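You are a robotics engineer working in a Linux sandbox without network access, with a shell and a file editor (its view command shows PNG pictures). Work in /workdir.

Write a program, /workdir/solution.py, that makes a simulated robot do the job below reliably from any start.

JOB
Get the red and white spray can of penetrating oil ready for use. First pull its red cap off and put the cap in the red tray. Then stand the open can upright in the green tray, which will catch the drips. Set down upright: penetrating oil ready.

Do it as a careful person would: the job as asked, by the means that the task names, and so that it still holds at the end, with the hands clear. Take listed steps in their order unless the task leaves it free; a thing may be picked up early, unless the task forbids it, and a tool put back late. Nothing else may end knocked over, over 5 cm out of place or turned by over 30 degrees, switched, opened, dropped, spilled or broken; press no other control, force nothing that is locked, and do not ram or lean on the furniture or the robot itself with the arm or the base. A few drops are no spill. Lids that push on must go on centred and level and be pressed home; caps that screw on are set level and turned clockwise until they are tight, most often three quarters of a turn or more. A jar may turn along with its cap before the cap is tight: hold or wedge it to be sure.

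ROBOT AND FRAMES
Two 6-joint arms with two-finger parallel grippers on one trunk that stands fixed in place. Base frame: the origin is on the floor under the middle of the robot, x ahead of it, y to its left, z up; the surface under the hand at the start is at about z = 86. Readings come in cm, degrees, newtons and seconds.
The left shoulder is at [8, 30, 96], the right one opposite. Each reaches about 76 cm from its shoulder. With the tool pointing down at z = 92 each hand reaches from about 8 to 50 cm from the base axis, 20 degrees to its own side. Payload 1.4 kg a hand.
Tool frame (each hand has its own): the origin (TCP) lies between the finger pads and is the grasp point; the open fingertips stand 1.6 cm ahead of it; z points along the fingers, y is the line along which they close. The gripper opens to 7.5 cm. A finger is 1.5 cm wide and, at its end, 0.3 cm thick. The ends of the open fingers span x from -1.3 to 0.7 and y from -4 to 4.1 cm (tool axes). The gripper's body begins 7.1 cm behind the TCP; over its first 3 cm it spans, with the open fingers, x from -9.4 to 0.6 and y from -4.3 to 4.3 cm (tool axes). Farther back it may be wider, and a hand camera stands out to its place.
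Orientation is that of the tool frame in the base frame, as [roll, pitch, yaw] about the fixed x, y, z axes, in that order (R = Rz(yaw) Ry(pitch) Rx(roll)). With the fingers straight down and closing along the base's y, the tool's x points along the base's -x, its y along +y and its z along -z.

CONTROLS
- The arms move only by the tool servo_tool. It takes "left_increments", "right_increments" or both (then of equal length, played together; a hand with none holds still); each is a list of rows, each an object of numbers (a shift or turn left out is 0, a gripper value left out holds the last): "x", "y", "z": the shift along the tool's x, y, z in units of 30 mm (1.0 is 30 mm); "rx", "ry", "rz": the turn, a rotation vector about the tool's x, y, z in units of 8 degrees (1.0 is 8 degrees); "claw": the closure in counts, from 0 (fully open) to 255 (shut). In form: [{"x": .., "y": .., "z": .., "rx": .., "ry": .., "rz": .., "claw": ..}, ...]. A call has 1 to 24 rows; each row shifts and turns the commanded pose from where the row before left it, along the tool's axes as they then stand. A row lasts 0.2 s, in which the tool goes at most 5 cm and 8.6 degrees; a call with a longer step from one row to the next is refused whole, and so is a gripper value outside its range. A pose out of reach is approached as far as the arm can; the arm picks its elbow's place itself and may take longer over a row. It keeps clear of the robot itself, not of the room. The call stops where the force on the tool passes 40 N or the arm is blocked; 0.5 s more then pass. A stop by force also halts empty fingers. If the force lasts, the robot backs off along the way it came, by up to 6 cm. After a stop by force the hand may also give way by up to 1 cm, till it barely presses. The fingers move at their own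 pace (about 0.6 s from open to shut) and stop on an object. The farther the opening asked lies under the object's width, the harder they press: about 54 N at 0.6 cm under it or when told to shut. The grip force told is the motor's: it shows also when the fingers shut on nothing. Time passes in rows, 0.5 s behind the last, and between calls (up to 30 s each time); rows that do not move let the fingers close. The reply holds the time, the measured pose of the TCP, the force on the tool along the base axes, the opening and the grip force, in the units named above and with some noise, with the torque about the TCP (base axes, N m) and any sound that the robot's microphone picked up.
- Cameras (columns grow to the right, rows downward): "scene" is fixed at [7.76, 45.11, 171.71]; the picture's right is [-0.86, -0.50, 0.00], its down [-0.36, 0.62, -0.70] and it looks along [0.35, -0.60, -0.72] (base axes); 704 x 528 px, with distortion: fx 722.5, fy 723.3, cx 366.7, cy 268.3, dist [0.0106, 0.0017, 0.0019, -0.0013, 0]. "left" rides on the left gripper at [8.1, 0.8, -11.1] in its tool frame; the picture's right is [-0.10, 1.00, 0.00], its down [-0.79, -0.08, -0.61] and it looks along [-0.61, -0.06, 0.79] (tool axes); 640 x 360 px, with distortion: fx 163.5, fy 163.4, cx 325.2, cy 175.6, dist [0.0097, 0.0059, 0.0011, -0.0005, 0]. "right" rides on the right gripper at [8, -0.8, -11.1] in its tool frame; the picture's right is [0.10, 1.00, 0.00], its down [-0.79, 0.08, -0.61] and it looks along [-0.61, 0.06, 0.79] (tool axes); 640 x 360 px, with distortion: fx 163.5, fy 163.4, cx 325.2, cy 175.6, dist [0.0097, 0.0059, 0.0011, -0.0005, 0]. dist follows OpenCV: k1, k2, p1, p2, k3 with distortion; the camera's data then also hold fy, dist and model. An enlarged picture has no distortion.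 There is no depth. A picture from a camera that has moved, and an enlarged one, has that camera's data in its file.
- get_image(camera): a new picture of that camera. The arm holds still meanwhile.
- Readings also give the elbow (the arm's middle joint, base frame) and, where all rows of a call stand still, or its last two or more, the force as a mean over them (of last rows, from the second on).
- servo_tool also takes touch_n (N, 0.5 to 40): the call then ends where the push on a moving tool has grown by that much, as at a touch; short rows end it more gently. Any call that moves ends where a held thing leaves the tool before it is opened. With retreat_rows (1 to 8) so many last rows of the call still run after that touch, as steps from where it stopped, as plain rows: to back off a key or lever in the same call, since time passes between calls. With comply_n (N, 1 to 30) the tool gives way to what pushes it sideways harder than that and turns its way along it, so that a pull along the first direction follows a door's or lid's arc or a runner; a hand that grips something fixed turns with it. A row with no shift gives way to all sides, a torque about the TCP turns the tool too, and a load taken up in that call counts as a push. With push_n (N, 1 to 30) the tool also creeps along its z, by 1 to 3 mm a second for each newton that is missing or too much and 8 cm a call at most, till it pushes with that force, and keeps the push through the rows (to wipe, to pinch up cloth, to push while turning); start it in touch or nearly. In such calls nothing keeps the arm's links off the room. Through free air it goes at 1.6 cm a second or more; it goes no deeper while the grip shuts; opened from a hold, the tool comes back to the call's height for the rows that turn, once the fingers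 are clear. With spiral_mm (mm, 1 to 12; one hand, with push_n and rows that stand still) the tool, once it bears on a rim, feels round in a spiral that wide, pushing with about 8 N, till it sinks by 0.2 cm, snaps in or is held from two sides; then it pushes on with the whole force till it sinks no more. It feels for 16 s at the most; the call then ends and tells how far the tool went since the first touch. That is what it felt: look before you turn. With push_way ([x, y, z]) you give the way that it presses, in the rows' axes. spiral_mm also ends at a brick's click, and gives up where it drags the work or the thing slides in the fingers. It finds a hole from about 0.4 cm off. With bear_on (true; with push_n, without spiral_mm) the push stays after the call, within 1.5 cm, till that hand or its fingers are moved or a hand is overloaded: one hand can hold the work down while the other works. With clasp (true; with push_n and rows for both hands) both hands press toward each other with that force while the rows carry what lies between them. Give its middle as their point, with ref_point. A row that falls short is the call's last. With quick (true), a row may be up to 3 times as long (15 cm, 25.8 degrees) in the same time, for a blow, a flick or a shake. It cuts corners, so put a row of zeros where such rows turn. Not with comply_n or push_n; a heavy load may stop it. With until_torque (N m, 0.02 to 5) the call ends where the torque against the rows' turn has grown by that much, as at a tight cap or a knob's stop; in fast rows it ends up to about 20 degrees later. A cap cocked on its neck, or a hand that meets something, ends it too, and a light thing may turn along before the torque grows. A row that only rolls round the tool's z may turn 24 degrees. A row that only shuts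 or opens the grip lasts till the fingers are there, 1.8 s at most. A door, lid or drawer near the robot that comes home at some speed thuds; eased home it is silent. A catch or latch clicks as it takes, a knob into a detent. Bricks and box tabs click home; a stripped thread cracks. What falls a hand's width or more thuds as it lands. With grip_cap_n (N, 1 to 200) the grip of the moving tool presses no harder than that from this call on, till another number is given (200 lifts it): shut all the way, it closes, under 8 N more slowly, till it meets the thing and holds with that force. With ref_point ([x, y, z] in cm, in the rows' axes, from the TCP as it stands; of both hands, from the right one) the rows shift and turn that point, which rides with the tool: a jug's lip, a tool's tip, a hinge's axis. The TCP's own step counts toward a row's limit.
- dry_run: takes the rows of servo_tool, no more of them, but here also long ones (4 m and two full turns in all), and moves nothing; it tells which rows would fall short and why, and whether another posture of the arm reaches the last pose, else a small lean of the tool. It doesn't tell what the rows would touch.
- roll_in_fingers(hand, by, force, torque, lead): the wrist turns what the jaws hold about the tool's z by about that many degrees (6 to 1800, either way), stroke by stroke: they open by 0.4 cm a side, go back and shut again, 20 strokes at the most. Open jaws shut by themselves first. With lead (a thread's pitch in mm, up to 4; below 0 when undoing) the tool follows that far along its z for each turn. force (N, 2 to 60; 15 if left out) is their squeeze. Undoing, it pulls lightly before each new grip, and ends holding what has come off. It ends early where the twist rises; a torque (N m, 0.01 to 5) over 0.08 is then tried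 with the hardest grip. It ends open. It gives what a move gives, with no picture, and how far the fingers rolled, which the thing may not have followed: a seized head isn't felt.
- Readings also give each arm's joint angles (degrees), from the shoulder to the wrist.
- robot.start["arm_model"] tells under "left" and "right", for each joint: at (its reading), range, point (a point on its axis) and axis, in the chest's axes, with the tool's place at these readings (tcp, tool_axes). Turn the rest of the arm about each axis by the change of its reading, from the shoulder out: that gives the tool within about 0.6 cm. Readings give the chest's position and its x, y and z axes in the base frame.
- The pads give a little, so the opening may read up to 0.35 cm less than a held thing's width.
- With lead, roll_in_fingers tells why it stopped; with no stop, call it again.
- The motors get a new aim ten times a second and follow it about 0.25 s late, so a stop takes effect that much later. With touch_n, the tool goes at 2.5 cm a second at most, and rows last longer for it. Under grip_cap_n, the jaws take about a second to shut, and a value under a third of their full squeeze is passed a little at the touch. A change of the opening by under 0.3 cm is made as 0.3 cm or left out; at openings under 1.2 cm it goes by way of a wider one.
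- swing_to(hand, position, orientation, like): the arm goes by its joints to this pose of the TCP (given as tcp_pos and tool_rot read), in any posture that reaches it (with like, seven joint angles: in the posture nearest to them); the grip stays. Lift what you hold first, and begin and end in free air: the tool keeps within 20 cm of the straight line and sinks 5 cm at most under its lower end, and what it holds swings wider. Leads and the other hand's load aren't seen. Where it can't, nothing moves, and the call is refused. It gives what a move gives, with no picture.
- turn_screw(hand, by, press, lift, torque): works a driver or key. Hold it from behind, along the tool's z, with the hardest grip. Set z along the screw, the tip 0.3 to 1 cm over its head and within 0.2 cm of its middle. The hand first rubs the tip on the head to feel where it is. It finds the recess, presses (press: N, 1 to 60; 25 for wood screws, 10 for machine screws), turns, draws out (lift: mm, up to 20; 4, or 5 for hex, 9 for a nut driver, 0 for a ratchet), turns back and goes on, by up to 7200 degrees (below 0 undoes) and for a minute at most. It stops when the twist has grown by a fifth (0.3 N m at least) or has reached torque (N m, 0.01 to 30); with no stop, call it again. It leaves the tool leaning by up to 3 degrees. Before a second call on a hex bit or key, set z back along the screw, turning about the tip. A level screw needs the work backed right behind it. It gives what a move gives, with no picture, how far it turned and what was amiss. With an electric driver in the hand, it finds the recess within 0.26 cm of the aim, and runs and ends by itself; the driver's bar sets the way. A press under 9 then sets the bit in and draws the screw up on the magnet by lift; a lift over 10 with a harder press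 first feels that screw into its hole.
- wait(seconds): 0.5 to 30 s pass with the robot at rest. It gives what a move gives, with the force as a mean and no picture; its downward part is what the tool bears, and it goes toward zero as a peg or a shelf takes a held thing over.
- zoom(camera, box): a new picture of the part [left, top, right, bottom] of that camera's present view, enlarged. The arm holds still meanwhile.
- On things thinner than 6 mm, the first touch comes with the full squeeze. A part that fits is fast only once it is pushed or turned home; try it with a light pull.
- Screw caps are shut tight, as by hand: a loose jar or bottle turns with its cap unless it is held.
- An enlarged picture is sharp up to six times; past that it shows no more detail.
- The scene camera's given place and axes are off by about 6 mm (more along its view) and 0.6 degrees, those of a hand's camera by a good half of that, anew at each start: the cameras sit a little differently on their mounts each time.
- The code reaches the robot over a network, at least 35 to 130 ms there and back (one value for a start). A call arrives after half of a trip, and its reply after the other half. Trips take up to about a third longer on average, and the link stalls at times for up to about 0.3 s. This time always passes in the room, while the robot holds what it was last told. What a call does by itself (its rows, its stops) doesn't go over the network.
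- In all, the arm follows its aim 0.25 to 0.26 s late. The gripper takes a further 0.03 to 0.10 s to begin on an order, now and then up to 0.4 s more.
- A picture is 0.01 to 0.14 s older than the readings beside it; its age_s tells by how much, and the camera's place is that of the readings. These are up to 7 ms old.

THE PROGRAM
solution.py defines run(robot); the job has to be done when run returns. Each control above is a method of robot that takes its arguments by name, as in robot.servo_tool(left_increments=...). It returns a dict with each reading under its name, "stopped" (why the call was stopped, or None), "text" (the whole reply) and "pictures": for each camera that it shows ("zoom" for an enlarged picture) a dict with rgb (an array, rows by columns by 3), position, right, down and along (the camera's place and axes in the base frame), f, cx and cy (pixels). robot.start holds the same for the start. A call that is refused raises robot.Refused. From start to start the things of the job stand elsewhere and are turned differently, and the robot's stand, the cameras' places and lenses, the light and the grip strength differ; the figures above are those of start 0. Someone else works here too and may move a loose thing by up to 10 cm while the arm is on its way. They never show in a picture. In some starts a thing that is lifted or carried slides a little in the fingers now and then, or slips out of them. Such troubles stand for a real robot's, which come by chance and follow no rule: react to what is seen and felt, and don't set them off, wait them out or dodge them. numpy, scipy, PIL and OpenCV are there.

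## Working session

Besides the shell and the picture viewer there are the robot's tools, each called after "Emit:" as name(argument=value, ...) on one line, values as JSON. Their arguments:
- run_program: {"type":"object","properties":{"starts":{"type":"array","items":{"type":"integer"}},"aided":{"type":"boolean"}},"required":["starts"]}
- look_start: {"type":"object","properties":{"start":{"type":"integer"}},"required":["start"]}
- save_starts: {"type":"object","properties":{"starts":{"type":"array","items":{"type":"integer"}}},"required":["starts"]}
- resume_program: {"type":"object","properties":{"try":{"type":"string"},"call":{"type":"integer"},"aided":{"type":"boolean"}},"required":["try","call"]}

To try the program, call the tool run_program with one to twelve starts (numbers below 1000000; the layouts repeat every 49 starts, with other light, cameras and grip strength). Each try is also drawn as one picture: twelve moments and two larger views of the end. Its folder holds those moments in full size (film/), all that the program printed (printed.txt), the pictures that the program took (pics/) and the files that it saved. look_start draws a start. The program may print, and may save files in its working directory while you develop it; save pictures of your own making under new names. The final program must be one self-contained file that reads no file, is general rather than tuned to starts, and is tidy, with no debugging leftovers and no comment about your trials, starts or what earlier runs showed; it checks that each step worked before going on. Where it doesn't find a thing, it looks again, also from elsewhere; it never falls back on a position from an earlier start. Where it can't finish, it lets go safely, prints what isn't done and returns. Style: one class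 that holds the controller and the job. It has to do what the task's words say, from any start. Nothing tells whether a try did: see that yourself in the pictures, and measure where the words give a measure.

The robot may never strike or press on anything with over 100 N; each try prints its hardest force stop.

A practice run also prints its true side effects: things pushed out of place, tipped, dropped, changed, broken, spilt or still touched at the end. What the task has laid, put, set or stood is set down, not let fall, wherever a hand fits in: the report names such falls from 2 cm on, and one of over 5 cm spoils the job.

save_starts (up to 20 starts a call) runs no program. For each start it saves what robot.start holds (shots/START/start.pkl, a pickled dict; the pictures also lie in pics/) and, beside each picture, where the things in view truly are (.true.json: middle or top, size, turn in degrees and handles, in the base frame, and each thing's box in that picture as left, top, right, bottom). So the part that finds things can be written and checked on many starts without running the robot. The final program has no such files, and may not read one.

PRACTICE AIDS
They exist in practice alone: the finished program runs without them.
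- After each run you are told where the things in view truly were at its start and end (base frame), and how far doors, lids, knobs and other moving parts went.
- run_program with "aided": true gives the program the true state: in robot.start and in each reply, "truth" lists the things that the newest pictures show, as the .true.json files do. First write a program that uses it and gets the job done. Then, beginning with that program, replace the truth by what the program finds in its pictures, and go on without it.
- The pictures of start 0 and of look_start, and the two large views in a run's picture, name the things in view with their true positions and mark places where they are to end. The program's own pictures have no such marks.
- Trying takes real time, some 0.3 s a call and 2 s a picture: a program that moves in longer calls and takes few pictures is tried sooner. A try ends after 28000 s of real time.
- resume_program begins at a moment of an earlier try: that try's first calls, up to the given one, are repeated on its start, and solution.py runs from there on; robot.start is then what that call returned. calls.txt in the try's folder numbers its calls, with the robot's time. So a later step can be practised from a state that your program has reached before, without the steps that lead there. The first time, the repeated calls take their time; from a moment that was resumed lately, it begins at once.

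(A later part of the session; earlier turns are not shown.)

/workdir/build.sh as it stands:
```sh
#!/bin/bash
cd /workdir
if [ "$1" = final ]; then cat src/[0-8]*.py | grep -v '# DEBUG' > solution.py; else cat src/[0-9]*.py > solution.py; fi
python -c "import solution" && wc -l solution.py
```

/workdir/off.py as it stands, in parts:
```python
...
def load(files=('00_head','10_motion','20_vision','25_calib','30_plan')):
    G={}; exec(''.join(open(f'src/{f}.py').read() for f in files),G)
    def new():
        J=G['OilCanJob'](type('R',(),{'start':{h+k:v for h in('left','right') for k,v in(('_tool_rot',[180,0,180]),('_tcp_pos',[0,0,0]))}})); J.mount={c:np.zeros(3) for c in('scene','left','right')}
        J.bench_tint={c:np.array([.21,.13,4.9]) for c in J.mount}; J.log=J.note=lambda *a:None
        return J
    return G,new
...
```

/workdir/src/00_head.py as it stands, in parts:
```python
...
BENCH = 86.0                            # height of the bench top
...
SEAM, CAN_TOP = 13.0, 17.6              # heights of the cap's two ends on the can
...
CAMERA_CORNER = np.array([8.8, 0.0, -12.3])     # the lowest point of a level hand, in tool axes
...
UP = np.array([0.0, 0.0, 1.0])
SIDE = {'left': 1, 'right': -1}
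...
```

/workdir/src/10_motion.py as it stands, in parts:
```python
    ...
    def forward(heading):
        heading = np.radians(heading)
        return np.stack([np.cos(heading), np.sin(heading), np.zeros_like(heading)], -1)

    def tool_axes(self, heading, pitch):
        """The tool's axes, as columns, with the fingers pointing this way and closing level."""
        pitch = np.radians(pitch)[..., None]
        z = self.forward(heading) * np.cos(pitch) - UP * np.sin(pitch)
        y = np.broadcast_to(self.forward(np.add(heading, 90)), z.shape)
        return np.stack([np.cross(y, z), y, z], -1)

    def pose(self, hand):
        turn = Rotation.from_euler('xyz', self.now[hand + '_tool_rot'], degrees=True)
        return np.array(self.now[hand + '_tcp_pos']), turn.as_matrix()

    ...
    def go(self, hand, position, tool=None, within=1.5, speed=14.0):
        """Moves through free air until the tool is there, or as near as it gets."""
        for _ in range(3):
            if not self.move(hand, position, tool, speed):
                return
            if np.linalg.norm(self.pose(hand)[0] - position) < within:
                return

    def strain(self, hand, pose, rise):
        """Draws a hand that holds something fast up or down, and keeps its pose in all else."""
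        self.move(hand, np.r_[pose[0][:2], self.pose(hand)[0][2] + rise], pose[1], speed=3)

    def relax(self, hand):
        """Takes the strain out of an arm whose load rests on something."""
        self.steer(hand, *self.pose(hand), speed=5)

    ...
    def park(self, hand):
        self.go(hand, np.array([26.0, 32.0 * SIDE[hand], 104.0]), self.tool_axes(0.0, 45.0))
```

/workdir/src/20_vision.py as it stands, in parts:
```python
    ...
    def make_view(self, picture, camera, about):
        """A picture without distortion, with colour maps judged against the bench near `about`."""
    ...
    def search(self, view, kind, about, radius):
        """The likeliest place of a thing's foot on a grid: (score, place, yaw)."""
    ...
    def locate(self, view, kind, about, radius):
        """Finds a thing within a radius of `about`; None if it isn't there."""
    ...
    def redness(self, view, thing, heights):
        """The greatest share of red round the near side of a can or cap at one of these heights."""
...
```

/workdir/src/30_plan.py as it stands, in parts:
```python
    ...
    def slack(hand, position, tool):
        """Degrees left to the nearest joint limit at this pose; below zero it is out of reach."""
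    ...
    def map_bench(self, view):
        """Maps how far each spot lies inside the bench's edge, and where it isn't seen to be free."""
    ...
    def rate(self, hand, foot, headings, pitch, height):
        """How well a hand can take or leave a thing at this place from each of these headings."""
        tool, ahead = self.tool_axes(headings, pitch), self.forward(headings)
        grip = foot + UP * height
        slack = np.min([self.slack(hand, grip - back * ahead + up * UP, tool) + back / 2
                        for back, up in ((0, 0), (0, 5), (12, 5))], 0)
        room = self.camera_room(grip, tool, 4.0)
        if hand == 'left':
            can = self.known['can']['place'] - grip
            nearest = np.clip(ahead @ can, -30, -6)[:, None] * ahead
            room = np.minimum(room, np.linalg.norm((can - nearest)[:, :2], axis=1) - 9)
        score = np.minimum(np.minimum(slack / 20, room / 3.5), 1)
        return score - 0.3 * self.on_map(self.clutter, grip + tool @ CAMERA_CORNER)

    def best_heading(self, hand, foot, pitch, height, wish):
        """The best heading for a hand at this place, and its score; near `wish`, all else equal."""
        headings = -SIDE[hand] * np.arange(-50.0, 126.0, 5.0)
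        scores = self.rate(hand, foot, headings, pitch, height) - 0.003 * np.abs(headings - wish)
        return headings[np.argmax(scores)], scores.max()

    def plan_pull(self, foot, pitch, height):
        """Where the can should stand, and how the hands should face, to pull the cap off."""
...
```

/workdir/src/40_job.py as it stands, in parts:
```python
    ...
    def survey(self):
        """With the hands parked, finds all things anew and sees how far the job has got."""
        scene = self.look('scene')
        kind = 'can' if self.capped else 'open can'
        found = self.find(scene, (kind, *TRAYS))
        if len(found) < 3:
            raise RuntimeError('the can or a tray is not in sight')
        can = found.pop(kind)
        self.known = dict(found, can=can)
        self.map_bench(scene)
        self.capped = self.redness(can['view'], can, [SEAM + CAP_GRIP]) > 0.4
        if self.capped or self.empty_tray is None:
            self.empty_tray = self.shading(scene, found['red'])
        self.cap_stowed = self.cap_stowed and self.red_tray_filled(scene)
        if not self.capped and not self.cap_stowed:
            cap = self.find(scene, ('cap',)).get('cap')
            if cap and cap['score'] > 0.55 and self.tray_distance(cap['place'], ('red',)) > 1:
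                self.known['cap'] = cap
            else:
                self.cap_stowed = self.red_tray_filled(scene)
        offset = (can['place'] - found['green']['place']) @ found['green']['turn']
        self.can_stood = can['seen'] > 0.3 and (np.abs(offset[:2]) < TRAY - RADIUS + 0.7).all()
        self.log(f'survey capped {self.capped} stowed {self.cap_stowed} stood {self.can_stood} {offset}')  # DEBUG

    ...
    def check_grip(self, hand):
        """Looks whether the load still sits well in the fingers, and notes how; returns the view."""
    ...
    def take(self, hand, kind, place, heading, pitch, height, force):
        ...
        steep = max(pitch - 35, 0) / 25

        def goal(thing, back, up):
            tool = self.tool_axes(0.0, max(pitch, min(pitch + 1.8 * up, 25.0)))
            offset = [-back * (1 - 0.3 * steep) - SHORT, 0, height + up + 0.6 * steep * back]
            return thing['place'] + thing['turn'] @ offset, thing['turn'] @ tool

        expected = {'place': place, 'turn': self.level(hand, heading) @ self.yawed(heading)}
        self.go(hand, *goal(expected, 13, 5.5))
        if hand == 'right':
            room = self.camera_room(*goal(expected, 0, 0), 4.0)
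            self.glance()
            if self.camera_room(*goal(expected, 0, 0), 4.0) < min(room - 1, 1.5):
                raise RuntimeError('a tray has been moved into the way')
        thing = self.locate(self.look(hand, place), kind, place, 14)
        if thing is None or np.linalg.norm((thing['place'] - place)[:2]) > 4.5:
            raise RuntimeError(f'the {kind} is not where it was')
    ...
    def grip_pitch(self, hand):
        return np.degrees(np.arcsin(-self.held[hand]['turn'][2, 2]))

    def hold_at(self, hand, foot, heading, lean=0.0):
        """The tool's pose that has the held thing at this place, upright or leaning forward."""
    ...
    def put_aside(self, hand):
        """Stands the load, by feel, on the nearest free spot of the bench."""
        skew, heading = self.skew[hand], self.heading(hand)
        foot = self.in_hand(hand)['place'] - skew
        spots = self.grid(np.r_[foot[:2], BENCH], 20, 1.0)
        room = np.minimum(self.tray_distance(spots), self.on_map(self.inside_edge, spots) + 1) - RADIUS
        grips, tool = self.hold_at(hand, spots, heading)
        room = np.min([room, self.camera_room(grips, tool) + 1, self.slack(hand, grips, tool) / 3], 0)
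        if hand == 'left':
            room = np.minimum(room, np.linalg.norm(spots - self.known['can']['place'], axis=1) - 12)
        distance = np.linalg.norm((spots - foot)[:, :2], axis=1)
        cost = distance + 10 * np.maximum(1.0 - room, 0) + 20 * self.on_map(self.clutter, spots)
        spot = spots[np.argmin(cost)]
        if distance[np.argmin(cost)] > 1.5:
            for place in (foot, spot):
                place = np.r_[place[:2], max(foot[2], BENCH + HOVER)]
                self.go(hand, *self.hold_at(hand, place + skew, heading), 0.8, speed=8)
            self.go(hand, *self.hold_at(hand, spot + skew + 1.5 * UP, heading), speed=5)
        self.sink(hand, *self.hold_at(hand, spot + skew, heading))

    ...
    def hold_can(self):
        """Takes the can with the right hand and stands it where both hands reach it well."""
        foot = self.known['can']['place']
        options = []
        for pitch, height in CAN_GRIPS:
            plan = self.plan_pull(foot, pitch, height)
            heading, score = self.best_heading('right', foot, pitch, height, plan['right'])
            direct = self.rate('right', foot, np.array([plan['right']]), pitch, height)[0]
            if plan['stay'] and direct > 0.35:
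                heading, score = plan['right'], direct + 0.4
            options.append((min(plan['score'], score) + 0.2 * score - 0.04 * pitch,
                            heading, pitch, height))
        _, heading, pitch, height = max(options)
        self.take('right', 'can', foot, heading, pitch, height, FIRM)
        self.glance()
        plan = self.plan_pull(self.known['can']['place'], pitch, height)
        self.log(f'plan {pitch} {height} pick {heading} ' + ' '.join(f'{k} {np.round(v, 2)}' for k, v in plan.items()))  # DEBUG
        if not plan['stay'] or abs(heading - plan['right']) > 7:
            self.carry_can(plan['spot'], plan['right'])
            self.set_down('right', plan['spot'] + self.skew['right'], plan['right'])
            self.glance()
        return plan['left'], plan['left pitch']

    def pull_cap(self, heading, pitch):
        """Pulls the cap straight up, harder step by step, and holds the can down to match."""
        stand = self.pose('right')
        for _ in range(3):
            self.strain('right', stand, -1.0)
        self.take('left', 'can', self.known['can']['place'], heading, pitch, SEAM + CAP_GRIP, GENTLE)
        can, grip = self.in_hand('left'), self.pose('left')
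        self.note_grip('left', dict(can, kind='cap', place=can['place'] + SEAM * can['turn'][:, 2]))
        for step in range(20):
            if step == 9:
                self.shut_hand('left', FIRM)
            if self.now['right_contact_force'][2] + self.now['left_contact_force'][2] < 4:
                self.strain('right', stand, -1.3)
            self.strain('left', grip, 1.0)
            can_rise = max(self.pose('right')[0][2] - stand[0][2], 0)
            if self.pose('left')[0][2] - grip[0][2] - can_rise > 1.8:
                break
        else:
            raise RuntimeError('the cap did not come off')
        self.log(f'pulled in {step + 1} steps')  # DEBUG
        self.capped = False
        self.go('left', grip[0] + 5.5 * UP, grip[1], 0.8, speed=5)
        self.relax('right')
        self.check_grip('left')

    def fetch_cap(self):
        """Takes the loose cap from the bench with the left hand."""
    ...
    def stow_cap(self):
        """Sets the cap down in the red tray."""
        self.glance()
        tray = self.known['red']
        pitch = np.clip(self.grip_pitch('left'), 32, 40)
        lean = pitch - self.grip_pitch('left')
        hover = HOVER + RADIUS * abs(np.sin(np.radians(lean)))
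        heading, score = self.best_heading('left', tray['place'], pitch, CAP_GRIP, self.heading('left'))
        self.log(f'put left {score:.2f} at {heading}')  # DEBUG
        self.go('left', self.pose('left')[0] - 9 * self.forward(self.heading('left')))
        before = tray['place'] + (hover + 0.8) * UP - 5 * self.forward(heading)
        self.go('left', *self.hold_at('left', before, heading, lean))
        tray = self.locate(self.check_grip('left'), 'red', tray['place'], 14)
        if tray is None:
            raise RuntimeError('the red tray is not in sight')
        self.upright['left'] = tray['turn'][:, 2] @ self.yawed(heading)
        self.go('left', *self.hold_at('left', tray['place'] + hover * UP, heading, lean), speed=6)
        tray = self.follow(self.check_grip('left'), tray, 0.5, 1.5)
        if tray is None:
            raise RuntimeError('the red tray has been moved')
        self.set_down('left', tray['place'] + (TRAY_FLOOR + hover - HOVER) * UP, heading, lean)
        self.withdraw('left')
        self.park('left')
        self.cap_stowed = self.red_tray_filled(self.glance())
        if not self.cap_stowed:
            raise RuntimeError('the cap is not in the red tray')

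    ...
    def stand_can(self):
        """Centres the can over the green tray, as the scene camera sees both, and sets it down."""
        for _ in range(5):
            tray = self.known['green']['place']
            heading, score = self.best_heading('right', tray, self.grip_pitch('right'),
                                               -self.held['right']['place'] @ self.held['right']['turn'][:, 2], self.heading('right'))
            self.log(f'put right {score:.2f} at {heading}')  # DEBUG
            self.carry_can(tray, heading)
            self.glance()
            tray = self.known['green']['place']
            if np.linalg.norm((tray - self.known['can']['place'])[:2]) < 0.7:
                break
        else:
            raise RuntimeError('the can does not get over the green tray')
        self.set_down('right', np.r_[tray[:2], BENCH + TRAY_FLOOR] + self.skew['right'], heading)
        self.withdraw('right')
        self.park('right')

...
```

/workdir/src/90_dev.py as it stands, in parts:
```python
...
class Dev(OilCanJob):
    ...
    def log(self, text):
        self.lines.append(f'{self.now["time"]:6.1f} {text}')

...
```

```bash
cd /workdir && python - <<'EOF'
s=open('src/40_job.py').read()
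s=s.replace("""        for _ in range(5):
            tray = self.known['green']['place']
            heading, score = self.best_heading('right', tray, self.grip_pitch('right'),
                                               -self.held['right']['place'] @ self.held['right']['turn'][:, 2], self.heading('right'))
""","""        grip = self.grip_pitch('right'), np.linalg.norm(self.held['right']['place'])
        for _ in range(5):
            tray = self.known['green']['place']
            heading, score = self.best_heading('right', tray, *grip, self.heading('right'))
""")
s=s.replace("self.go(hand, *goal(expected, 13, 5.5))","self.travel(hand, *goal(expected, 13, 5.5))")
s=s.replace("self.go('left', *self.hold_at('left', before, heading, lean))","self.travel('left', *self.hold_at('left', before, heading, lean))")
s=s.replace("""        self.go('left', self.pose('left')[0] - 9 * self.forward(self.heading('left')))
""","")
s=s.replace("""        self.relax('right')
        self.check_grip('left')
""","""        self.relax('right')
        self.check_grip('left')
        self.go('left', grip[0] + 5.5 * UP - 10 * self.forward(heading), grip[1], speed=8)
""")
s=s.replace("""            room = np.minimum(room, np.linalg.norm(spots - self.known['can']['place'], axis=1) - 12)
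""","""            can = self.known['can']['place']
            away = (foot - can) * [1, 1, 0] - 2 * self.forward(heading)
            room = np.minimum(room, (spots - can) @ away / np.linalg.norm(away) - 11)
""")
open('src/40_job.py','w').write(s)
s=open('src/10_motion.py').read()
s=s.replace('''    def strain(''','''    def travel(self, hand, position, tool):
        """Goes to a pose, over the top of the can if that stands in the way."""
        start, axes = self.pose(hand)
        swept = [start, position, start + axes @ CAMERA_CORNER, position + tool @ CAMERA_CORNER]
        swept = cv2.convexHull(np.float32(swept)[:, :2].copy())
        if cv2.pointPolygonTest(swept, self.known['can']['place'][:2].tolist(), True) > -8.5:
            self.log('travel over')  # DEBUG
            for place, turn in ((start, axes), (position, tool)):
                self.go(hand, np.r_[place[:2], BENCH + CAN_TOP + 6], turn)
        self.go(hand, position, tool)

    def strain(''')
s=s.replace("""        self.go(hand, np.array([26.0, 32.0 * SIDE[hand], 104.0]), self.tool_axes(0.0, 45.0))
""","""        route = self.travel if self.known else self.go
        route(hand, np.array([26.0, 32.0 * SIDE[hand], 104.0]), self.tool_axes(0.0, 45.0))
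""")
open('src/10_motion.py','w').write(s)
EOF
./build.sh; cat > t_plan.py <<'EOF'
from off import *
G,new=load(); N=49 if 0 else 40
for s in range(N):
    J=new(); c=pickle.load(open(f'shots/{s}/start.pkl','rb'))['pictures']['scene']
    v=J.make_view(c,'scene',G['MIDDLE'])
    for k in('can','red','green'): J.known[k]=J.locate(v,k,G['MIDDLE'],45)
    J.map_bench(v); foot=J.known['can']['place']; opts=[]
    for p,z in G['CAN_GRIPS']:
        plan=J.plan_pull(foot,p,z); h,sc=J.best_heading('right',foot,p,z,plan['right']); d=J.rate('right',foot,np.array([plan['right']]),p,z)[0]
        if plan['stay'] and d>.35: h,sc=plan['right'],d+.4
        opts.append((min(plan['score'],sc)+.2*sc-.04*p,h,p,z,sc,plan))
    _,h,p,z,sc,b=max(opts,key=lambda o:o[0]); J.known['can']['place']=b['spot']
    hl,sl=J.best_heading('left',J.known['red']['place'],35.,2.9,b['left']); hr,sr=J.best_heading('right',J.known['green']['place'],p,z,b['right'])
    t=np.linspace(0,1,30)[:,None]; path=b['spot']+t*(J.known['green']['place']-b['spot']); dr=np.linalg.norm(path-J.known['red']['place'],axis=1).min()
    print(f"{s:2d} g{p:.0f} pick {sc:.2f}@{h:.0f} pull {b['score']:.2f} {'stay' if b['stay'] else 'move'} {b['right']:.0f} D{b['right']-b['left']:.0f} red {sl:.2f}@{hl:.0f} green {sr:.2f}@{hr:.0f} d{dr:.0f} capped {J.redness(v,dict(place=foot,turn=np.eye(3)),[15.9]):.2f}")
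H=np.arange(-180.,180,5)
for xy in((40,10),(45,0),(50,20),(55,-8),(60,10),(60,25),(68,15)):
    print(xy,[ (lambda ok:(H[ok].min(),H[ok].max()) if ok.any() else None)(J.slack('left',np.r_[xy,89.],J.tool_axes(H,p))>4) for p in (42.,55.,68.,85.)])
EOF
python t_plan.py | sed 's/np.float64//g'
```

```text
1059 solution.py
 0 g9 pick 0.88@50 pull 0.51 move 85 D180 red 0.98@-90 green 0.85@35 d12 capped 1.00
 1 g9 pick 0.71@0 pull 0.74 move 97 D180 red 0.92@-55 green 0.80@60 d28 capped 1.00
 2 g9 pick 0.70@0 pull 0.69 move 101 D180 red 0.94@-60 green 0.86@55 d20 capped 1.00
 3 g15 pick 0.88@60 pull 0.59 stay 101 D180 red 0.97@-70 green 0.89@65 d18 capped 1.00
 4 g9 pick 0.90@65 pull 1.00 stay 97 D180 red 0.86@-65 green 0.67@45 d26 capped 1.00
 5 g9 pick 0.86@50 pull 0.71 stay 97 D180 red 0.95@-65 green 0.51@45 d23 capped 1.00
 6 g9 pick 0.79@20 pull 0.35 move 89 D180 red 0.92@-65 green 0.94@70 d23 capped 1.00
 7 g9 pick 0.78@20 pull 0.69 move 93 D180 red 0.98@-80 green 0.84@40 d13 capped 1.00
 8 g15 pick 0.99@85 pull 0.59 stay 85 D180 red 0.97@-90 green 0.86@50 d13 capped 1.00
 9 g9 pick 0.94@80 pull 0.77 move 101 D180 red 0.94@-60 green 0.83@45 d21 capped 1.00
10 g9 pick 0.91@75 pull 1.00 stay 93 D180 red 0.92@-75 green 0.73@45 d20 capped 1.00
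11 g9 pick 0.83@35 pull 0.77 move 93 D180 red 0.95@-70 green 0.77@40 d23 capped 1.00
12 g9 pick 0.69@15 pull 0.63 move 117 D180 red 0.90@-65 green 0.86@70 d16 capped 1.00
13 g9 pick 0.91@75 pull 0.76 move 105 D180 red 0.95@-60 green 0.88@65 d21 capped 1.00
14 g9 pick 0.72@5 pull 0.74 move 97 D180 red 0.96@-70 green 0.32@45 d20 capped 1.00
15 g9 pick 0.95@80 pull 0.75 move 97 D180 red 0.96@-70 green 0.81@45 d19 capped 1.00
16 g9 pick 0.82@30 pull 0.75 move 89 D180 red 0.92@-65 green 0.76@35 d18 capped 1.00
17 g9 pick 0.96@80 pull 1.00 stay 93 D180 red 0.95@-70 green 0.74@45 d23 capped 1.00
18 g9 pick 0.77@25 pull 0.73 move 101 D180 red 0.91@-60 green 0.82@40 d16 capped 1.00
19 g9 pick 0.87@60 pull 0.57 move 101 D180 red 0.94@-60 green 0.88@60 d22 capped 1.00
20 g9 pick 0.87@55 pull 0.74 move 97 D180 red 0.99@-80 green 0.87@55 d13 capped 1.00
21 g9 pick 0.88@70 pull 0.49 move 109 D180 red 0.86@-25 green 0.88@70 d21 capped 1.00
22 g9 pick 0.86@45 pull -0.27 move 93 D160 red 0.08@-15 green 0.90@60 d20 capped 1.00
23 g9 pick 0.73@10 pull 0.51 move 101 D180 red 0.94@-80 green 0.66@50 d12 capped 1.00
24 g9 pick 0.95@75 pull 0.78 stay 93 D180 red 0.98@-80 green 0.82@40 d18 capped 1.00
25 g9 pick 0.89@55 pull 0.76 move 93 D180 red 0.93@-65 green 0.79@45 d27 capped 1.00
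26 g9 pick 0.76@0 pull 0.78 move 81 D180 red 0.99@-95 green 0.39@30 d13 capped 1.00
27 g9 pick 0.81@35 pull 0.55 move 97 D180 red 0.92@-75 green 0.87@55 d14 capped 1.00
28 g9 pick 0.83@40 pull 0.75 move 97 D180 red 0.98@-75 green 0.82@45 d17 capped 1.00
29 g9 pick 0.84@40 pull 0.66 move 93 D180 red 0.95@-70 green 0.79@25 d16 capped 1.00
30 g9 pick 0.78@30 pull 0.50 move 97 D180 red 0.98@-75 green 0.83@45 d13 capped 1.00
31 g9 pick 0.86@60 pull 0.78 move 105 D180 red 0.97@-65 green 0.67@-5 d17 capped 1.00
32 g9 pick 1.29@81 pull 0.80 stay 81 D170 red 0.90@-55 green 0.94@60 d37 capped 1.00
33 g9 pick 0.96@85 pull 1.00 stay 97 D180 red 0.96@-70 green 0.06@35 d18 capped 0.48
34 g9 pick 0.95@75 pull 0.78 move 93 D180 red 0.92@-65 green 0.89@60 d14 capped 1.00
35 g9 pick 0.90@60 pull 0.78 move 93 D180 red 0.93@-65 green 0.75@45 d19 capped 1.00
36 g9 pick 0.97@75 pull 0.76 stay 85 D170 red 0.32@-10 green 0.86@55 d34 capped 1.00
37 g15 pick 1.21@97 pull 0.96 stay 97 D180 red 0.99@-85 green 0.87@65 d12 capped 1.00
38 g9 pick 0.80@35 pull 0.77 move 101 D180 red 0.96@-65 green 0.83@50 d18 capped 1.00
39 g9 pick 0.97@80 pull 0.77 stay 89 D180 red 0.95@-75 green 0.87@50 d20 capped 1.00
(40, 10) [((-120.0), (60.0)), ((-130.0), (70.0)), ((-135.0), (75.0)), ((-145.0), (85.0))]
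(45, 0) [((-120.0), (45.0)), ((-120.0), (45.0)), ((-125.0), (50.0)), ((-150.0), (75.0))]
(50, 20) [((-100.0), (75.0)), ((-105.0), (80.0)), ((-120.0), (95.0)), ((-130.0), (100.0))]
(55, -8) [((-75.0), (0.0)), None, None, None]
(60, 10) [((-75.0), (35.0)), ((-60.0), (20.0)), None, None]
(60, 25) [((-75.0), (65.0)), ((-65.0), (55.0)), ((-25.0), (15.0)), None]
(68, 15) [((-40.0), (15.0)), None, None, None]
```

```bash
cd /workdir && sed -i "s/self.redness(can\['view'\], can, \[SEAM + CAP_GRIP\]) > 0.4/self.redness(can['view'], can, SEAM + np.array([1.0, 2.5, 4.0])) > 0.4/" src/40_job.py && ./build.sh && cat > sm.py <<'EOF'
# sm.py RUNPREFIX : one-line summaries
import sys,glob,re,pickle,numpy as np
for d in sorted(glob.glob(f'runs/{sys.argv[1]}_*'),key=lambda d:int(d.split('start')[1])):
    try: L=open(d+'/log.txt').read().split('\n')
    except: print(d,'no log'); continue
    g=lambda p:[m.group(1) for l in L for m in [re.search(p,l)] if m]
    print(d[5:], 't',L[-2][:6].strip(),'steps',g(r'pulled in (\d+)'),'sd',g(r'set down error (.*)'),'fill',g(r'filled (.*)'),'fin',g(r'survey.*(\[.*)')[-1:], 'reach',len(g('(out of reach)')),'over',len(g('(travel over)')),g('SETBACK (.*)') or '')
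EOF
```

```text
1059 solution.py
```

Emit:
run_program(starts=[3,5,22,9,11,12,14,33], aided=true)

```text
start 3: the program ran to its end; ended at 29 s after 24 calls; force stops 0; side effects: lube is still touched; picture: runs/014_start3/film.png
truly, at the start (base frame, cm): penetrating oil can middle [49.8, 3.2, 94.1], turned 36.0 degrees; reject tray top [57.2, 19.7, 86.4], turned -76.0 degrees; good tray top [53.3, -14.9, 86.4], turned 144.0 degrees; red reject tray middle [57.2, 19.7, 87.5], turned -76.0 degrees; green pass tray middle [53.3, -14.9, 87.5], turned 144.0 degrees; lid middle [49.8, 3.2, 101.3], turned 36.0 degrees; pliers middle [75.3, -23.2, 86.8], turned -80.0 degrees; scorched ring middle [76.0, 21.0, 86.3], turned -90.0 degrees; socket screw middle [73.5, 12.9, 86.5], turned -102.0 degrees; scorched ring middle [81.0, 19.8, 86.3], turned -90.0 degrees; socket screw middle [78.7, 10.4, 86.5], turned -66.0 degrees; socket screw middle [82.2, 14.8, 86.5], turned -21.0 degrees
truly, at the end (base frame, cm): penetrating oil can middle [49.8, 3.3, 94.1], turned 36.0 degrees; reject tray top [57.2, 19.7, 86.4], turned -76.0 degrees; good tray top [53.3, -14.9, 86.4], turned 144.0 degrees; lid middle [49.8, 3.3, 101.3], turned 36.0 degrees; green pass tray middle [53.3, -14.9, 87.5], turned 144.0 degrees; red reject tray middle [57.2, 19.7, 87.5], turned -76.0 degrees; hex key middle [76.0, 0.0, 86.2], turned -82.0 degrees; socket screw middle [73.5, 12.9, 86.5], turned -102.0 degrees; socket screw middle [78.7, 10.4, 86.5], turned -66.0 degrees; scorched ring middle [76.0, 21.0, 86.3], turned -90.0 degrees; spanner middle [82.0, -4.0, 86.4], turned -94.0 degrees; socket screw middle [82.2, 14.8, 86.5], turned -21.0 degrees; pliers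 middle [75.3, -23.2, 86.8], turned -80.0 degrees; scorched ring middle [81.0, 19.8, 86.3], turned -90.0 degrees; socket screw middle [84.7, 9.7, 86.5], turned -123.0 degrees; flat screwdriver middle [89.0, -5.0, 87.5], turned -87.0 degrees
CRASH result = getattr(arr, method)(*args, **kwds)
numpy._core._exceptions._UFuncOutputCastingError: Cannot cast ufunc 'multiply' output from dtype('float64') to dtype('bool') with casting rule 'same_kind'

start 5: the program ran to its end; ended at 29 s after 24 calls; force stops 0; side effects: lube is still touched; picture: runs/014_start5/film.png
truly, at the start (base frame, cm): penetrating oil can middle [44.7, 3.0, 94.1], turned -98.0 degrees; good tray top [40.7, -19.4, 86.4], turned 32.0 degrees; green pass tray middle [40.7, -19.4, 87.5], turned 32.0 degrees; red reject tray middle [57.9, 21.2, 87.5], turned 100.0 degrees; lid middle [44.7, 3.0, 101.3], turned -98.0 degrees; scorched ring middle [66.0, 11.0, 86.3], turned -90.0 degrees; pliers middle [65.3, -33.2, 86.8], turned -80.0 degrees; yellow clip tray middle [70.0, 47.0, 87.5], turned -90.0 degrees; socket screw middle [63.5, 2.9, 86.5], turned -102.0 degrees; scorched ring middle [71.0, 9.8, 86.3], turned -90.0 degrees; hex key middle [66.0, -10.0, 86.2], turned -82.0 degrees; spring clip middle [73.6, 49.7, 86.6], turned -88.0 degrees; insulating tape middle [67.0, -46.0, 86.9], turned -90.0 degrees; socket screw middle [72.2, 4.8, 86.5], turned -21.0 degrees; socket screw middle [68.7, 0.4, 86.5], turned -66.0 degrees; air silencer middle [82.0, 33.0, 91.0], turned -90.0 degrees
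truly, at the end (base frame, cm): penetrating oil can middle [44.8, 3.0, 94.1], turned -99.0 degrees; reject tray top [57.9, 21.2, 86.4], turned 100.0 degrees; lid middle [44.8, 3.0, 101.3], turned -99.0 degrees; socket screw middle [63.5, 2.9, 86.5], turned -102.0 degrees; green pass tray middle [40.7, -19.4, 87.5], turned 32.0 degrees; red reject tray middle [57.9, 21.2, 87.5], turned 100.0 degrees; scorched ring middle [66.0, 11.0, 86.3], turned -90.0 degrees; socket screw middle [68.7, 0.4, 86.5], turned -66.0 degrees; hex key middle [66.0, -10.0, 86.2], turned -82.0 degrees; socket screw middle [72.2, 4.8, 86.5], turned -21.0 degrees; scorched ring middle [71.0, 9.8, 86.3], turned -90.0 degrees; socket screw middle [74.7, -0.3, 86.5], turned -123.0 degrees; spanner middle [72.0, -14.0, 86.4], turned -94.0 degrees; measuring cup middle [81.0, 13.0, 90.3], turned -90.0 degrees; flat screwdriver middle [79.0, -15.0, 87.5], turned -87.0 degrees; pliers middle [65.3, -33.2, 86.8], turned -80.0 degrees
CRASH result = getattr(arr, method)(*args, **kwds)
numpy._core._exceptions._UFuncOutputCastingError: Cannot cast ufunc 'multiply' output from dtype('float64') to dtype('bool') with casting rule 'same_kind'

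start 22: the program ran to its end; ended at 30 s after 24 calls; force stops 0; side effects: lube is still touched; picture: runs/014_start22/film.png
truly, at the start (base frame, cm): penetrating oil can middle [64.6, 8.6, 94.1], turned -163.0 degrees; reject tray top [72.6, 21.7, 86.4], turned 47.0 degrees; good tray top [60.0, -15.5, 86.4], turned 72.0 degrees; green pass tray middle [60.0, -15.5, 87.5], turned 72.0 degrees; red reject tray middle [72.6, 21.7, 87.5], turned 47.0 degrees; lid middle [64.6, 8.6, 101.3], turned -163.0 degrees; pliers middle [85.3, -33.2, 86.8], turned -80.0 degrees
truly, at the end (base frame, cm): penetrating oil can middle [64.5, 8.7, 94.1], turned -163.0 degrees; reject tray top [72.6, 21.7, 86.4], turned 47.0 degrees; good tray top [60.0, -15.5, 86.4], turned 72.0 degrees; lid middle [64.5, 8.7, 101.3], turned -163.0 degrees; red reject tray middle [72.6, 21.7, 87.5], turned 47.0 degrees; socket screw middle [83.5, 2.9, 86.5], turned -102.0 degrees; scorched ring middle [86.0, 11.0, 86.3], turned -90.0 degrees; green pass tray middle [60.0, -15.5, 87.5], turned 72.0 degrees; socket screw middle [88.7, 0.4, 86.5], turned -66.0 degrees; scorched ring middle [91.0, 9.8, 86.3], turned -90.0 degrees; socket screw middle [92.2, 4.8, 86.5], turned -21.0 degrees; hex key middle [86.0, -10.0, 86.2], turned -82.0 degrees; socket screw middle [94.7, -0.3, 86.5], turned -123.0 degrees; spanner middle [92.0, -14.0, 86.4], turned -94.0 degrees; measuring cup middle [101.0, 13.0, 90.3], turned -90.0 degrees; push-in fitting middle [102.0, 24.0, 91.0], turned -90.0 degrees
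CRASH result = getattr(arr, method)(*args, **kwds)
numpy._core._exceptions._UFuncOutputCastingError: Cannot cast ufunc 'multiply' output from dtype('float64') to dtype('bool') with casting rule 'same_kind'

start 9: the program ran to its end; ended at 31 s after 26 calls; force stops 0; side effects: lube is still touched; picture: runs/014_start9/film.png
truly, at the start (base frame, cm): penetrating oil can middle [53.3, 5.0, 94.1], turned 63.0 degrees; reject tray top [51.2, 29.3, 86.4], turned 63.0 degrees; good tray top [59.7, -27.0, 86.4], turned 86.0 degrees; red reject tray middle [51.2, 29.3, 87.5], turned 63.0 degrees; green pass tray middle [59.7, -27.0, 87.5], turned 86.0 degrees; pliers middle [70.3, -33.2, 86.8], turned -80.0 degrees; lid middle [53.3, 5.0, 101.3], turned 63.0 degrees; hex key middle [71.0, -10.0, 86.2], turned -82.0 degrees; insulating tape middle [72.0, -46.0, 86.9], turned -90.0 degrees; scorched ring middle [71.0, 11.0, 86.3], turned -90.0 degrees; yellow clip tray middle [75.0, 47.0, 87.5], turned -90.0 degrees; socket screw middle [68.5, 2.9, 86.5], turned -102.0 degrees; spanner middle [77.0, -14.0, 86.4], turned -94.0 degrees; steel setting disc middle [80.0, -35.0, 86.5], turned -90.0 degrees; scorched ring middle [76.0, 9.8, 86.3], turned -90.0 degrees; spring clip middle [78.6, 45.1, 86.6], turned 86.0 degrees
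truly, at the end (base frame, cm): penetrating oil can middle [53.3, 5.0, 94.1], turned 63.0 degrees; reject tray top [51.2, 29.3, 86.4], turned 63.0 degrees; good tray top [59.7, -27.0, 86.4], turned 86.0 degrees; lid middle [53.3, 5.0, 101.3], turned 63.0 degrees; socket screw middle [68.5, 2.9, 86.5], turned -102.0 degrees; scorched ring middle [71.0, 11.0, 86.3], turned -90.0 degrees; socket screw middle [73.7, 0.4, 86.5], turned -66.0 degrees; hex key middle [71.0, -10.0, 86.2], turned -82.0 degrees; scorched ring middle [76.0, 9.8, 86.3], turned -90.0 degrees; socket screw middle [77.2, 4.8, 86.5], turned -21.0 degrees; red reject tray middle [51.2, 29.3, 87.5], turned 63.0 degrees; socket screw middle [79.7, -0.3, 86.5], turned -123.0 degrees; spanner middle [77.0, -14.0, 86.4], turned -94.0 degrees; green pass tray middle [59.7, -27.0, 87.5], turned 86.0 degrees; measuring cup middle [86.0, 13.0, 90.3], turned -90.0 degrees; flat screwdriver middle [84.0, -15.0, 87.5], turned -87.0 degrees
CRASH result = getattr(arr, method)(*args, **kwds)
numpy._core._exceptions._UFuncOutputCastingError: Cannot cast ufunc 'multiply' output from dtype('float64') to dtype('bool') with casting rule 'same_kind'

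start 11: the program ran to its end; ended at 30 s after 24 calls; force stops 0; side effects: lube is still touched; picture: runs/014_start11/film.png
truly, at the start (base frame, cm): penetrating oil can middle [51.8, -2.0, 94.1], turned -3.0 degrees; reject tray top [56.5, 21.7, 86.4], turned -21.0 degrees; good tray top [45.7, -23.1, 86.4], turned 0.0 degrees; green pass tray middle [45.7, -23.1, 87.5], turned 0.0 degrees; red reject tray middle [56.5, 21.7, 87.5], turned -21.0 degrees; scorched ring middle [71.0, 16.0, 86.3], turned -90.0 degrees; socket screw middle [68.5, 7.9, 86.5], turned -102.0 degrees; lid middle [51.8, -2.0, 101.3], turned -3.0 degrees; pliers middle [70.3, -28.2, 86.8], turned -80.0 degrees; socket screw middle [73.7, 5.4, 86.5], turned -66.0 degrees; yellow clip tray middle [75.0, 52.0, 87.5], turned -90.0 degrees; socket screw middle [77.2, 9.8, 86.5], turned -21.0 degrees; insulating tape middle [72.0, -41.0, 86.9], turned -90.0 degrees
truly, at the end (base frame, cm): penetrating oil can middle [51.8, -2.0, 94.1], turned -3.0 degrees; reject tray top [56.5, 21.7, 86.4], turned -21.0 degrees; good tray top [45.7, -23.1, 86.4], turned 0.0 degrees; lid middle [51.8, -2.0, 101.3], turned -3.0 degrees; hex key middle [71.0, -5.0, 86.2], turned -82.0 degrees; socket screw middle [68.5, 7.9, 86.5], turned -102.0 degrees; green pass tray middle [45.7, -23.1, 87.5], turned 0.0 degrees; socket screw middle [73.7, 5.4, 86.5], turned -66.0 degrees; red reject tray middle [56.5, 21.7, 87.5], turned -21.0 degrees; spanner middle [77.0, -9.0, 86.4], turned -94.0 degrees; scorched ring middle [71.0, 16.0, 86.3], turned -90.0 degrees; socket screw middle [79.7, 4.7, 86.5], turned -123.0 degrees; pliers middle [70.3, -28.2, 86.8], turned -80.0 degrees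; flat screwdriver middle [84.0, -10.0, 87.5], turned -87.0 degrees; steel setting disc middle [80.0, -30.0, 86.5], turned -90.0 degrees; air hose coupler middle [93.0, 4.5, 92.1], turned -90.0 degrees
CRASH result = getattr(arr, method)(*args, **kwds)
numpy._core._exceptions._UFuncOutputCastingError: Cannot cast ufunc 'multiply' output from dtype('float64') to dtype('bool') with casting rule 'same_kind'

start 12: the program ran to its end; ended at 31 s after 24 calls; force stops 0; side effects: lube is still touched; picture: runs/014_start12/film.png
truly, at the start (base frame, cm): penetrating oil can middle [48.9, 8.7, 94.1], turned -10.0 degrees; reject tray top [54.2, 26.9, 86.4], turned -24.0 degrees; good tray top [45.9, -3.8, 86.4], turned 103.0 degrees; red reject tray middle [54.2, 26.9, 87.5], turned -24.0 degrees; pliers middle [60.3, -28.2, 86.8], turned -80.0 degrees; scorched ring middle [61.0, 16.0, 86.3], turned -90.0 degrees; lid middle [48.9, 8.7, 101.3], turned -10.0 degrees; green pass tray middle [45.9, -3.8, 87.5], turned 103.0 degrees; socket screw middle [58.5, 7.9, 86.5], turned -102.0 degrees; spring clip middle [61.5, 49.6, 86.6], turned -85.0 degrees; scorched ring middle [66.0, 14.8, 86.3], turned -90.0 degrees; steel setting disc middle [70.0, -30.0, 86.5], turned -90.0 degrees; spring clip middle [63.2, 49.8, 86.6], turned 88.0 degrees; hex key middle [61.0, -5.0, 86.2], turned -82.0 degrees; spring clip middle [65.0, 50.0, 86.6], turned -92.0 degrees; spring clip middle [61.4, 54.5, 86.6], turned 91.0 degrees
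truly, at the end (base frame, cm): penetrating oil can middle [48.9, 8.5, 94.1], turned -10.0 degrees; reject tray top [54.2, 26.9, 86.4], turned -24.0 degrees; good tray top [45.9, -3.8, 86.4], turned 103.0 degrees; lid middle [48.9, 8.6, 101.3], turned -10.0 degrees; socket screw middle [58.5, 7.9, 86.5], turned -102.0 degrees; green pass tray middle [45.9, -3.8, 87.5], turned 103.0 degrees; scorched ring middle [61.0, 16.0, 86.3], turned -90.0 degrees; socket screw middle [63.7, 5.4, 86.5], turned -66.0 degrees; socket screw middle [67.2, 9.8, 86.5], turned -21.0 degrees; scorched ring middle [66.0, 14.8, 86.3], turned -90.0 degrees; hex key middle [61.0, -5.0, 86.2], turned -82.0 degrees; red reject tray middle [54.2, 26.9, 87.5], turned -24.0 degrees; socket screw middle [69.7, 4.7, 86.5], turned -123.0 degrees; spanner middle [67.0, -9.0, 86.4], turned -94.0 degrees; measuring cup middle [76.0, 18.0, 90.3], turned -90.0 degrees; flat screwdriver middle [74.0, -10.0, 87.5], turned -87.0 degrees
truly, parts that move: parts scale tare button slides from 0 (shut) to 2 (open) mm: -0 at the start, -0 to -0 on the way, -0 at the end; gauge plunger slides from 0 (shut) to 40 (open) mm: -0 at the start, -0 to -0 on the way, -0 at the end
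CRASH result = getattr(arr, method)(*args, **kwds)
numpy._core._exceptions._UFuncOutputCastingError: Cannot cast ufunc 'multiply' output from dtype('float64') to dtype('bool') with casting rule 'same_kind'

start 14: the program ran to its end; ended at 30 s after 24 calls; force stops 0; side effects: lube is still touched; picture: runs/014_start14/film.png
truly, at the start (base frame, cm): penetrating oil can middle [55.9, -7.1, 94.1], turned 80.0 degrees; reject tray top [51.6, 22.1, 86.4], turned -87.0 degrees; good tray top [40.8, -20.9, 86.4], turned -59.0 degrees; green pass tray middle [40.8, -20.9, 87.5], turned -59.0 degrees; red reject tray middle [51.6, 22.1, 87.5], turned -87.0 degrees; yellow clip tray middle [70.0, 42.0, 87.5], turned -90.0 degrees; pliers middle [65.3, -38.2, 86.8], turned -80.0 degrees; scorched ring middle [66.0, 6.0, 86.3], turned -90.0 degrees; lid middle [55.9, -7.1, 101.3], turned 80.0 degrees; hex key middle [66.0, -15.0, 86.2], turned -82.0 degrees; socket screw middle [63.5, -2.1, 86.5], turned -102.0 degrees; scorched ring middle [71.0, 4.8, 86.3], turned -90.0 degrees; blue ring tray middle [70.0, 57.0, 87.7], turned -90.0 degrees; insulating tape middle [67.0, -51.0, 86.9], turned -90.0 degrees; spanner middle [72.0, -19.0, 86.4], turned -94.0 degrees; seal ring middle [72.3, 56.9, 86.7], turned -80.0 degrees
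truly, at the end (base frame, cm): penetrating oil can middle [55.9, -7.1, 94.1], turned 80.0 degrees; reject tray top [51.6, 22.1, 86.4], turned -87.0 degrees; lid middle [55.9, -7.1, 101.3], turned 80.0 degrees; socket screw middle [63.5, -2.1, 86.5], turned -102.0 degrees; hex key middle [66.0, -15.0, 86.2], turned -82.0 degrees; socket screw middle [68.7, -4.6, 86.5], turned -66.0 degrees; scorched ring middle [66.0, 6.0, 86.3], turned -90.0 degrees; socket screw middle [72.2, -0.2, 86.5], turned -21.0 degrees; socket screw middle [74.7, -5.3, 86.5], turned -123.0 degrees; scorched ring middle [71.0, 4.8, 86.3], turned -90.0 degrees; green pass tray middle [40.8, -20.9, 87.5], turned -59.0 degrees; spanner middle [72.0, -19.0, 86.4], turned -94.0 degrees; flat screwdriver middle [79.0, -20.0, 87.5], turned -87.0 degrees; measuring cup middle [81.0, 8.0, 90.3], turned -90.0 degrees; red reject tray middle [51.6, 22.1, 87.5], turned -87.0 degrees; pliers middle [65.3, -38.2, 86.8], turned -80.0 degrees
CRASH result = getattr(arr, method)(*args, **kwds)
numpy._core._exceptions._UFuncOutputCastingError: Cannot cast ufunc 'multiply' output from dtype('float64') to dtype('bool') with casting rule 'same_kind'

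start 33: the program ran to its end; ended at 41 s after 32 calls; force stops 0; side effects: lube is still touched; picture: runs/014_start33/film.png
truly, at the start (base frame, cm): penetrating oil can middle [47.6, 4.6, 94.1], turned -140.0 degrees; reject tray top [50.1, 22.3, 86.4], turned -59.0 degrees; good tray top [40.2, -31.4, 86.4], turned -92.0 degrees; green pass tray middle [40.2, -31.4, 87.5], turned -92.0 degrees; red reject tray middle [50.1, 22.3, 87.5], turned -59.0 degrees; spring clip middle [66.5, 39.6, 86.6], turned -85.0 degrees; lid middle [47.6, 4.6, 101.3], turned -140.0 degrees; spring clip middle [68.2, 39.8, 86.6], turned 88.0 degrees; spring clip middle [66.4, 44.5, 86.6], turned 91.0 degrees; spring clip middle [70.0, 40.0, 86.6], turned -92.0 degrees; spring clip middle [68.2, 44.5, 86.6], turned -89.0 degrees; yellow clip tray middle [70.0, 42.0, 87.5], turned -90.0 degrees; spring clip middle [71.8, 39.8, 86.6], turned -87.0 degrees; spring clip middle [70.0, 44.7, 86.6], turned -85.0 degrees; pliers middle [65.3, -38.2, 86.8], turned -80.0 degrees; spring clip middle [71.8, 44.2, 86.6], turned 91.0 degrees
truly, at the end (base frame, cm): penetrating oil can middle [47.6, 4.6, 94.1], turned -140.0 degrees; reject tray top [50.1, 22.3, 86.4], turned -59.0 degrees; good tray top [40.2, -31.4, 86.4], turned -92.0 degrees; lid middle [47.6, 4.6, 101.3], turned -140.0 degrees; socket screw middle [63.5, -2.1, 86.5], turned -102.0 degrees; red reject tray middle [50.1, 22.3, 87.5], turned -59.0 degrees; scorched ring middle [66.0, 6.0, 86.3], turned -90.0 degrees; socket screw middle [68.7, -4.6, 86.5], turned -66.0 degrees; scorched ring middle [71.0, 4.8, 86.3], turned -90.0 degrees; hex key middle [66.0, -15.0, 86.2], turned -82.0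 degrees; socket screw middle [74.7, -5.3, 86.5], turned -123.0 degrees; measuring cup middle [81.0, 8.0, 90.3], turned -90.0 degrees; spanner middle [72.0, -19.0, 86.4], turned -94.0 degrees; green pass tray middle [40.2, -31.4, 87.5], turned -92.0 degrees; push-in fitting middle [82.0, 19.0, 91.0], turned -90.0 degrees; flat screwdriver middle [79.0, -20.0, 87.5], turned -87.0 degrees
CRASH result = getattr(arr, method)(*args, **kwds)
numpy._core._exceptions._UFuncOutputCastingError: Cannot cast ufunc 'multiply' output from dtype('float64') to dtype('bool') with casting rule 'same_kind'
```

```bash
cd /workdir && sed -i 's/{np.round(v, 2)}/{np.round(v * 1.0, 2)}/' src/40_job.py && ./build.sh
```

```text
1059 solution.py
```

Emit:
run_program(starts=[22], aided=true)

```text
start 22: the program ran to its end; ended at 538 s after 443 calls; force stops 0; side effects: none; picture: runs/015_start22/film.png
truly, at the start (base frame, cm): penetrating oil can middle [64.6, 8.6, 94.1], turned -163.0 degrees; reject tray top [72.6, 21.7, 86.4], turned 47.0 degrees; good tray top [60.0, -15.5, 86.4], turned 72.0 degrees; green pass tray middle [60.0, -15.5, 87.5], turned 72.0 degrees; red reject tray middle [72.6, 21.7, 87.5], turned 47.0 degrees; lid middle [64.6, 8.6, 101.3], turned -163.0 degrees; pliers middle [85.3, -33.2, 86.8], turned -80.0 degrees
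truly, at the end (base frame, cm): penetrating oil can middle [62.4, -5.5, 94.1], turned -157.0 degrees; reject tray top [72.9, 21.6, 86.4], turned 47.0 degrees; good tray top [59.4, -14.8, 86.4], turned 68.0 degrees; green pass tray middle [59.4, -14.8, 87.5], turned 68.0 degrees
Setback: the load has slid in the right hand.
Setback: the load has slid in the right hand.
Setback: the load has slid in the right hand.
Setback: the load has slid in the right hand.
Setback: the load has slid in the right hand.
Setback: the load has slid in the right hand.
Setback: the load has slid in the right hand.
Setback: the open can is not where it was.
Setback: the open can is not where it was.
Setback: the open can is not where it was.
Not done: the can does not stand in the green tray.
```

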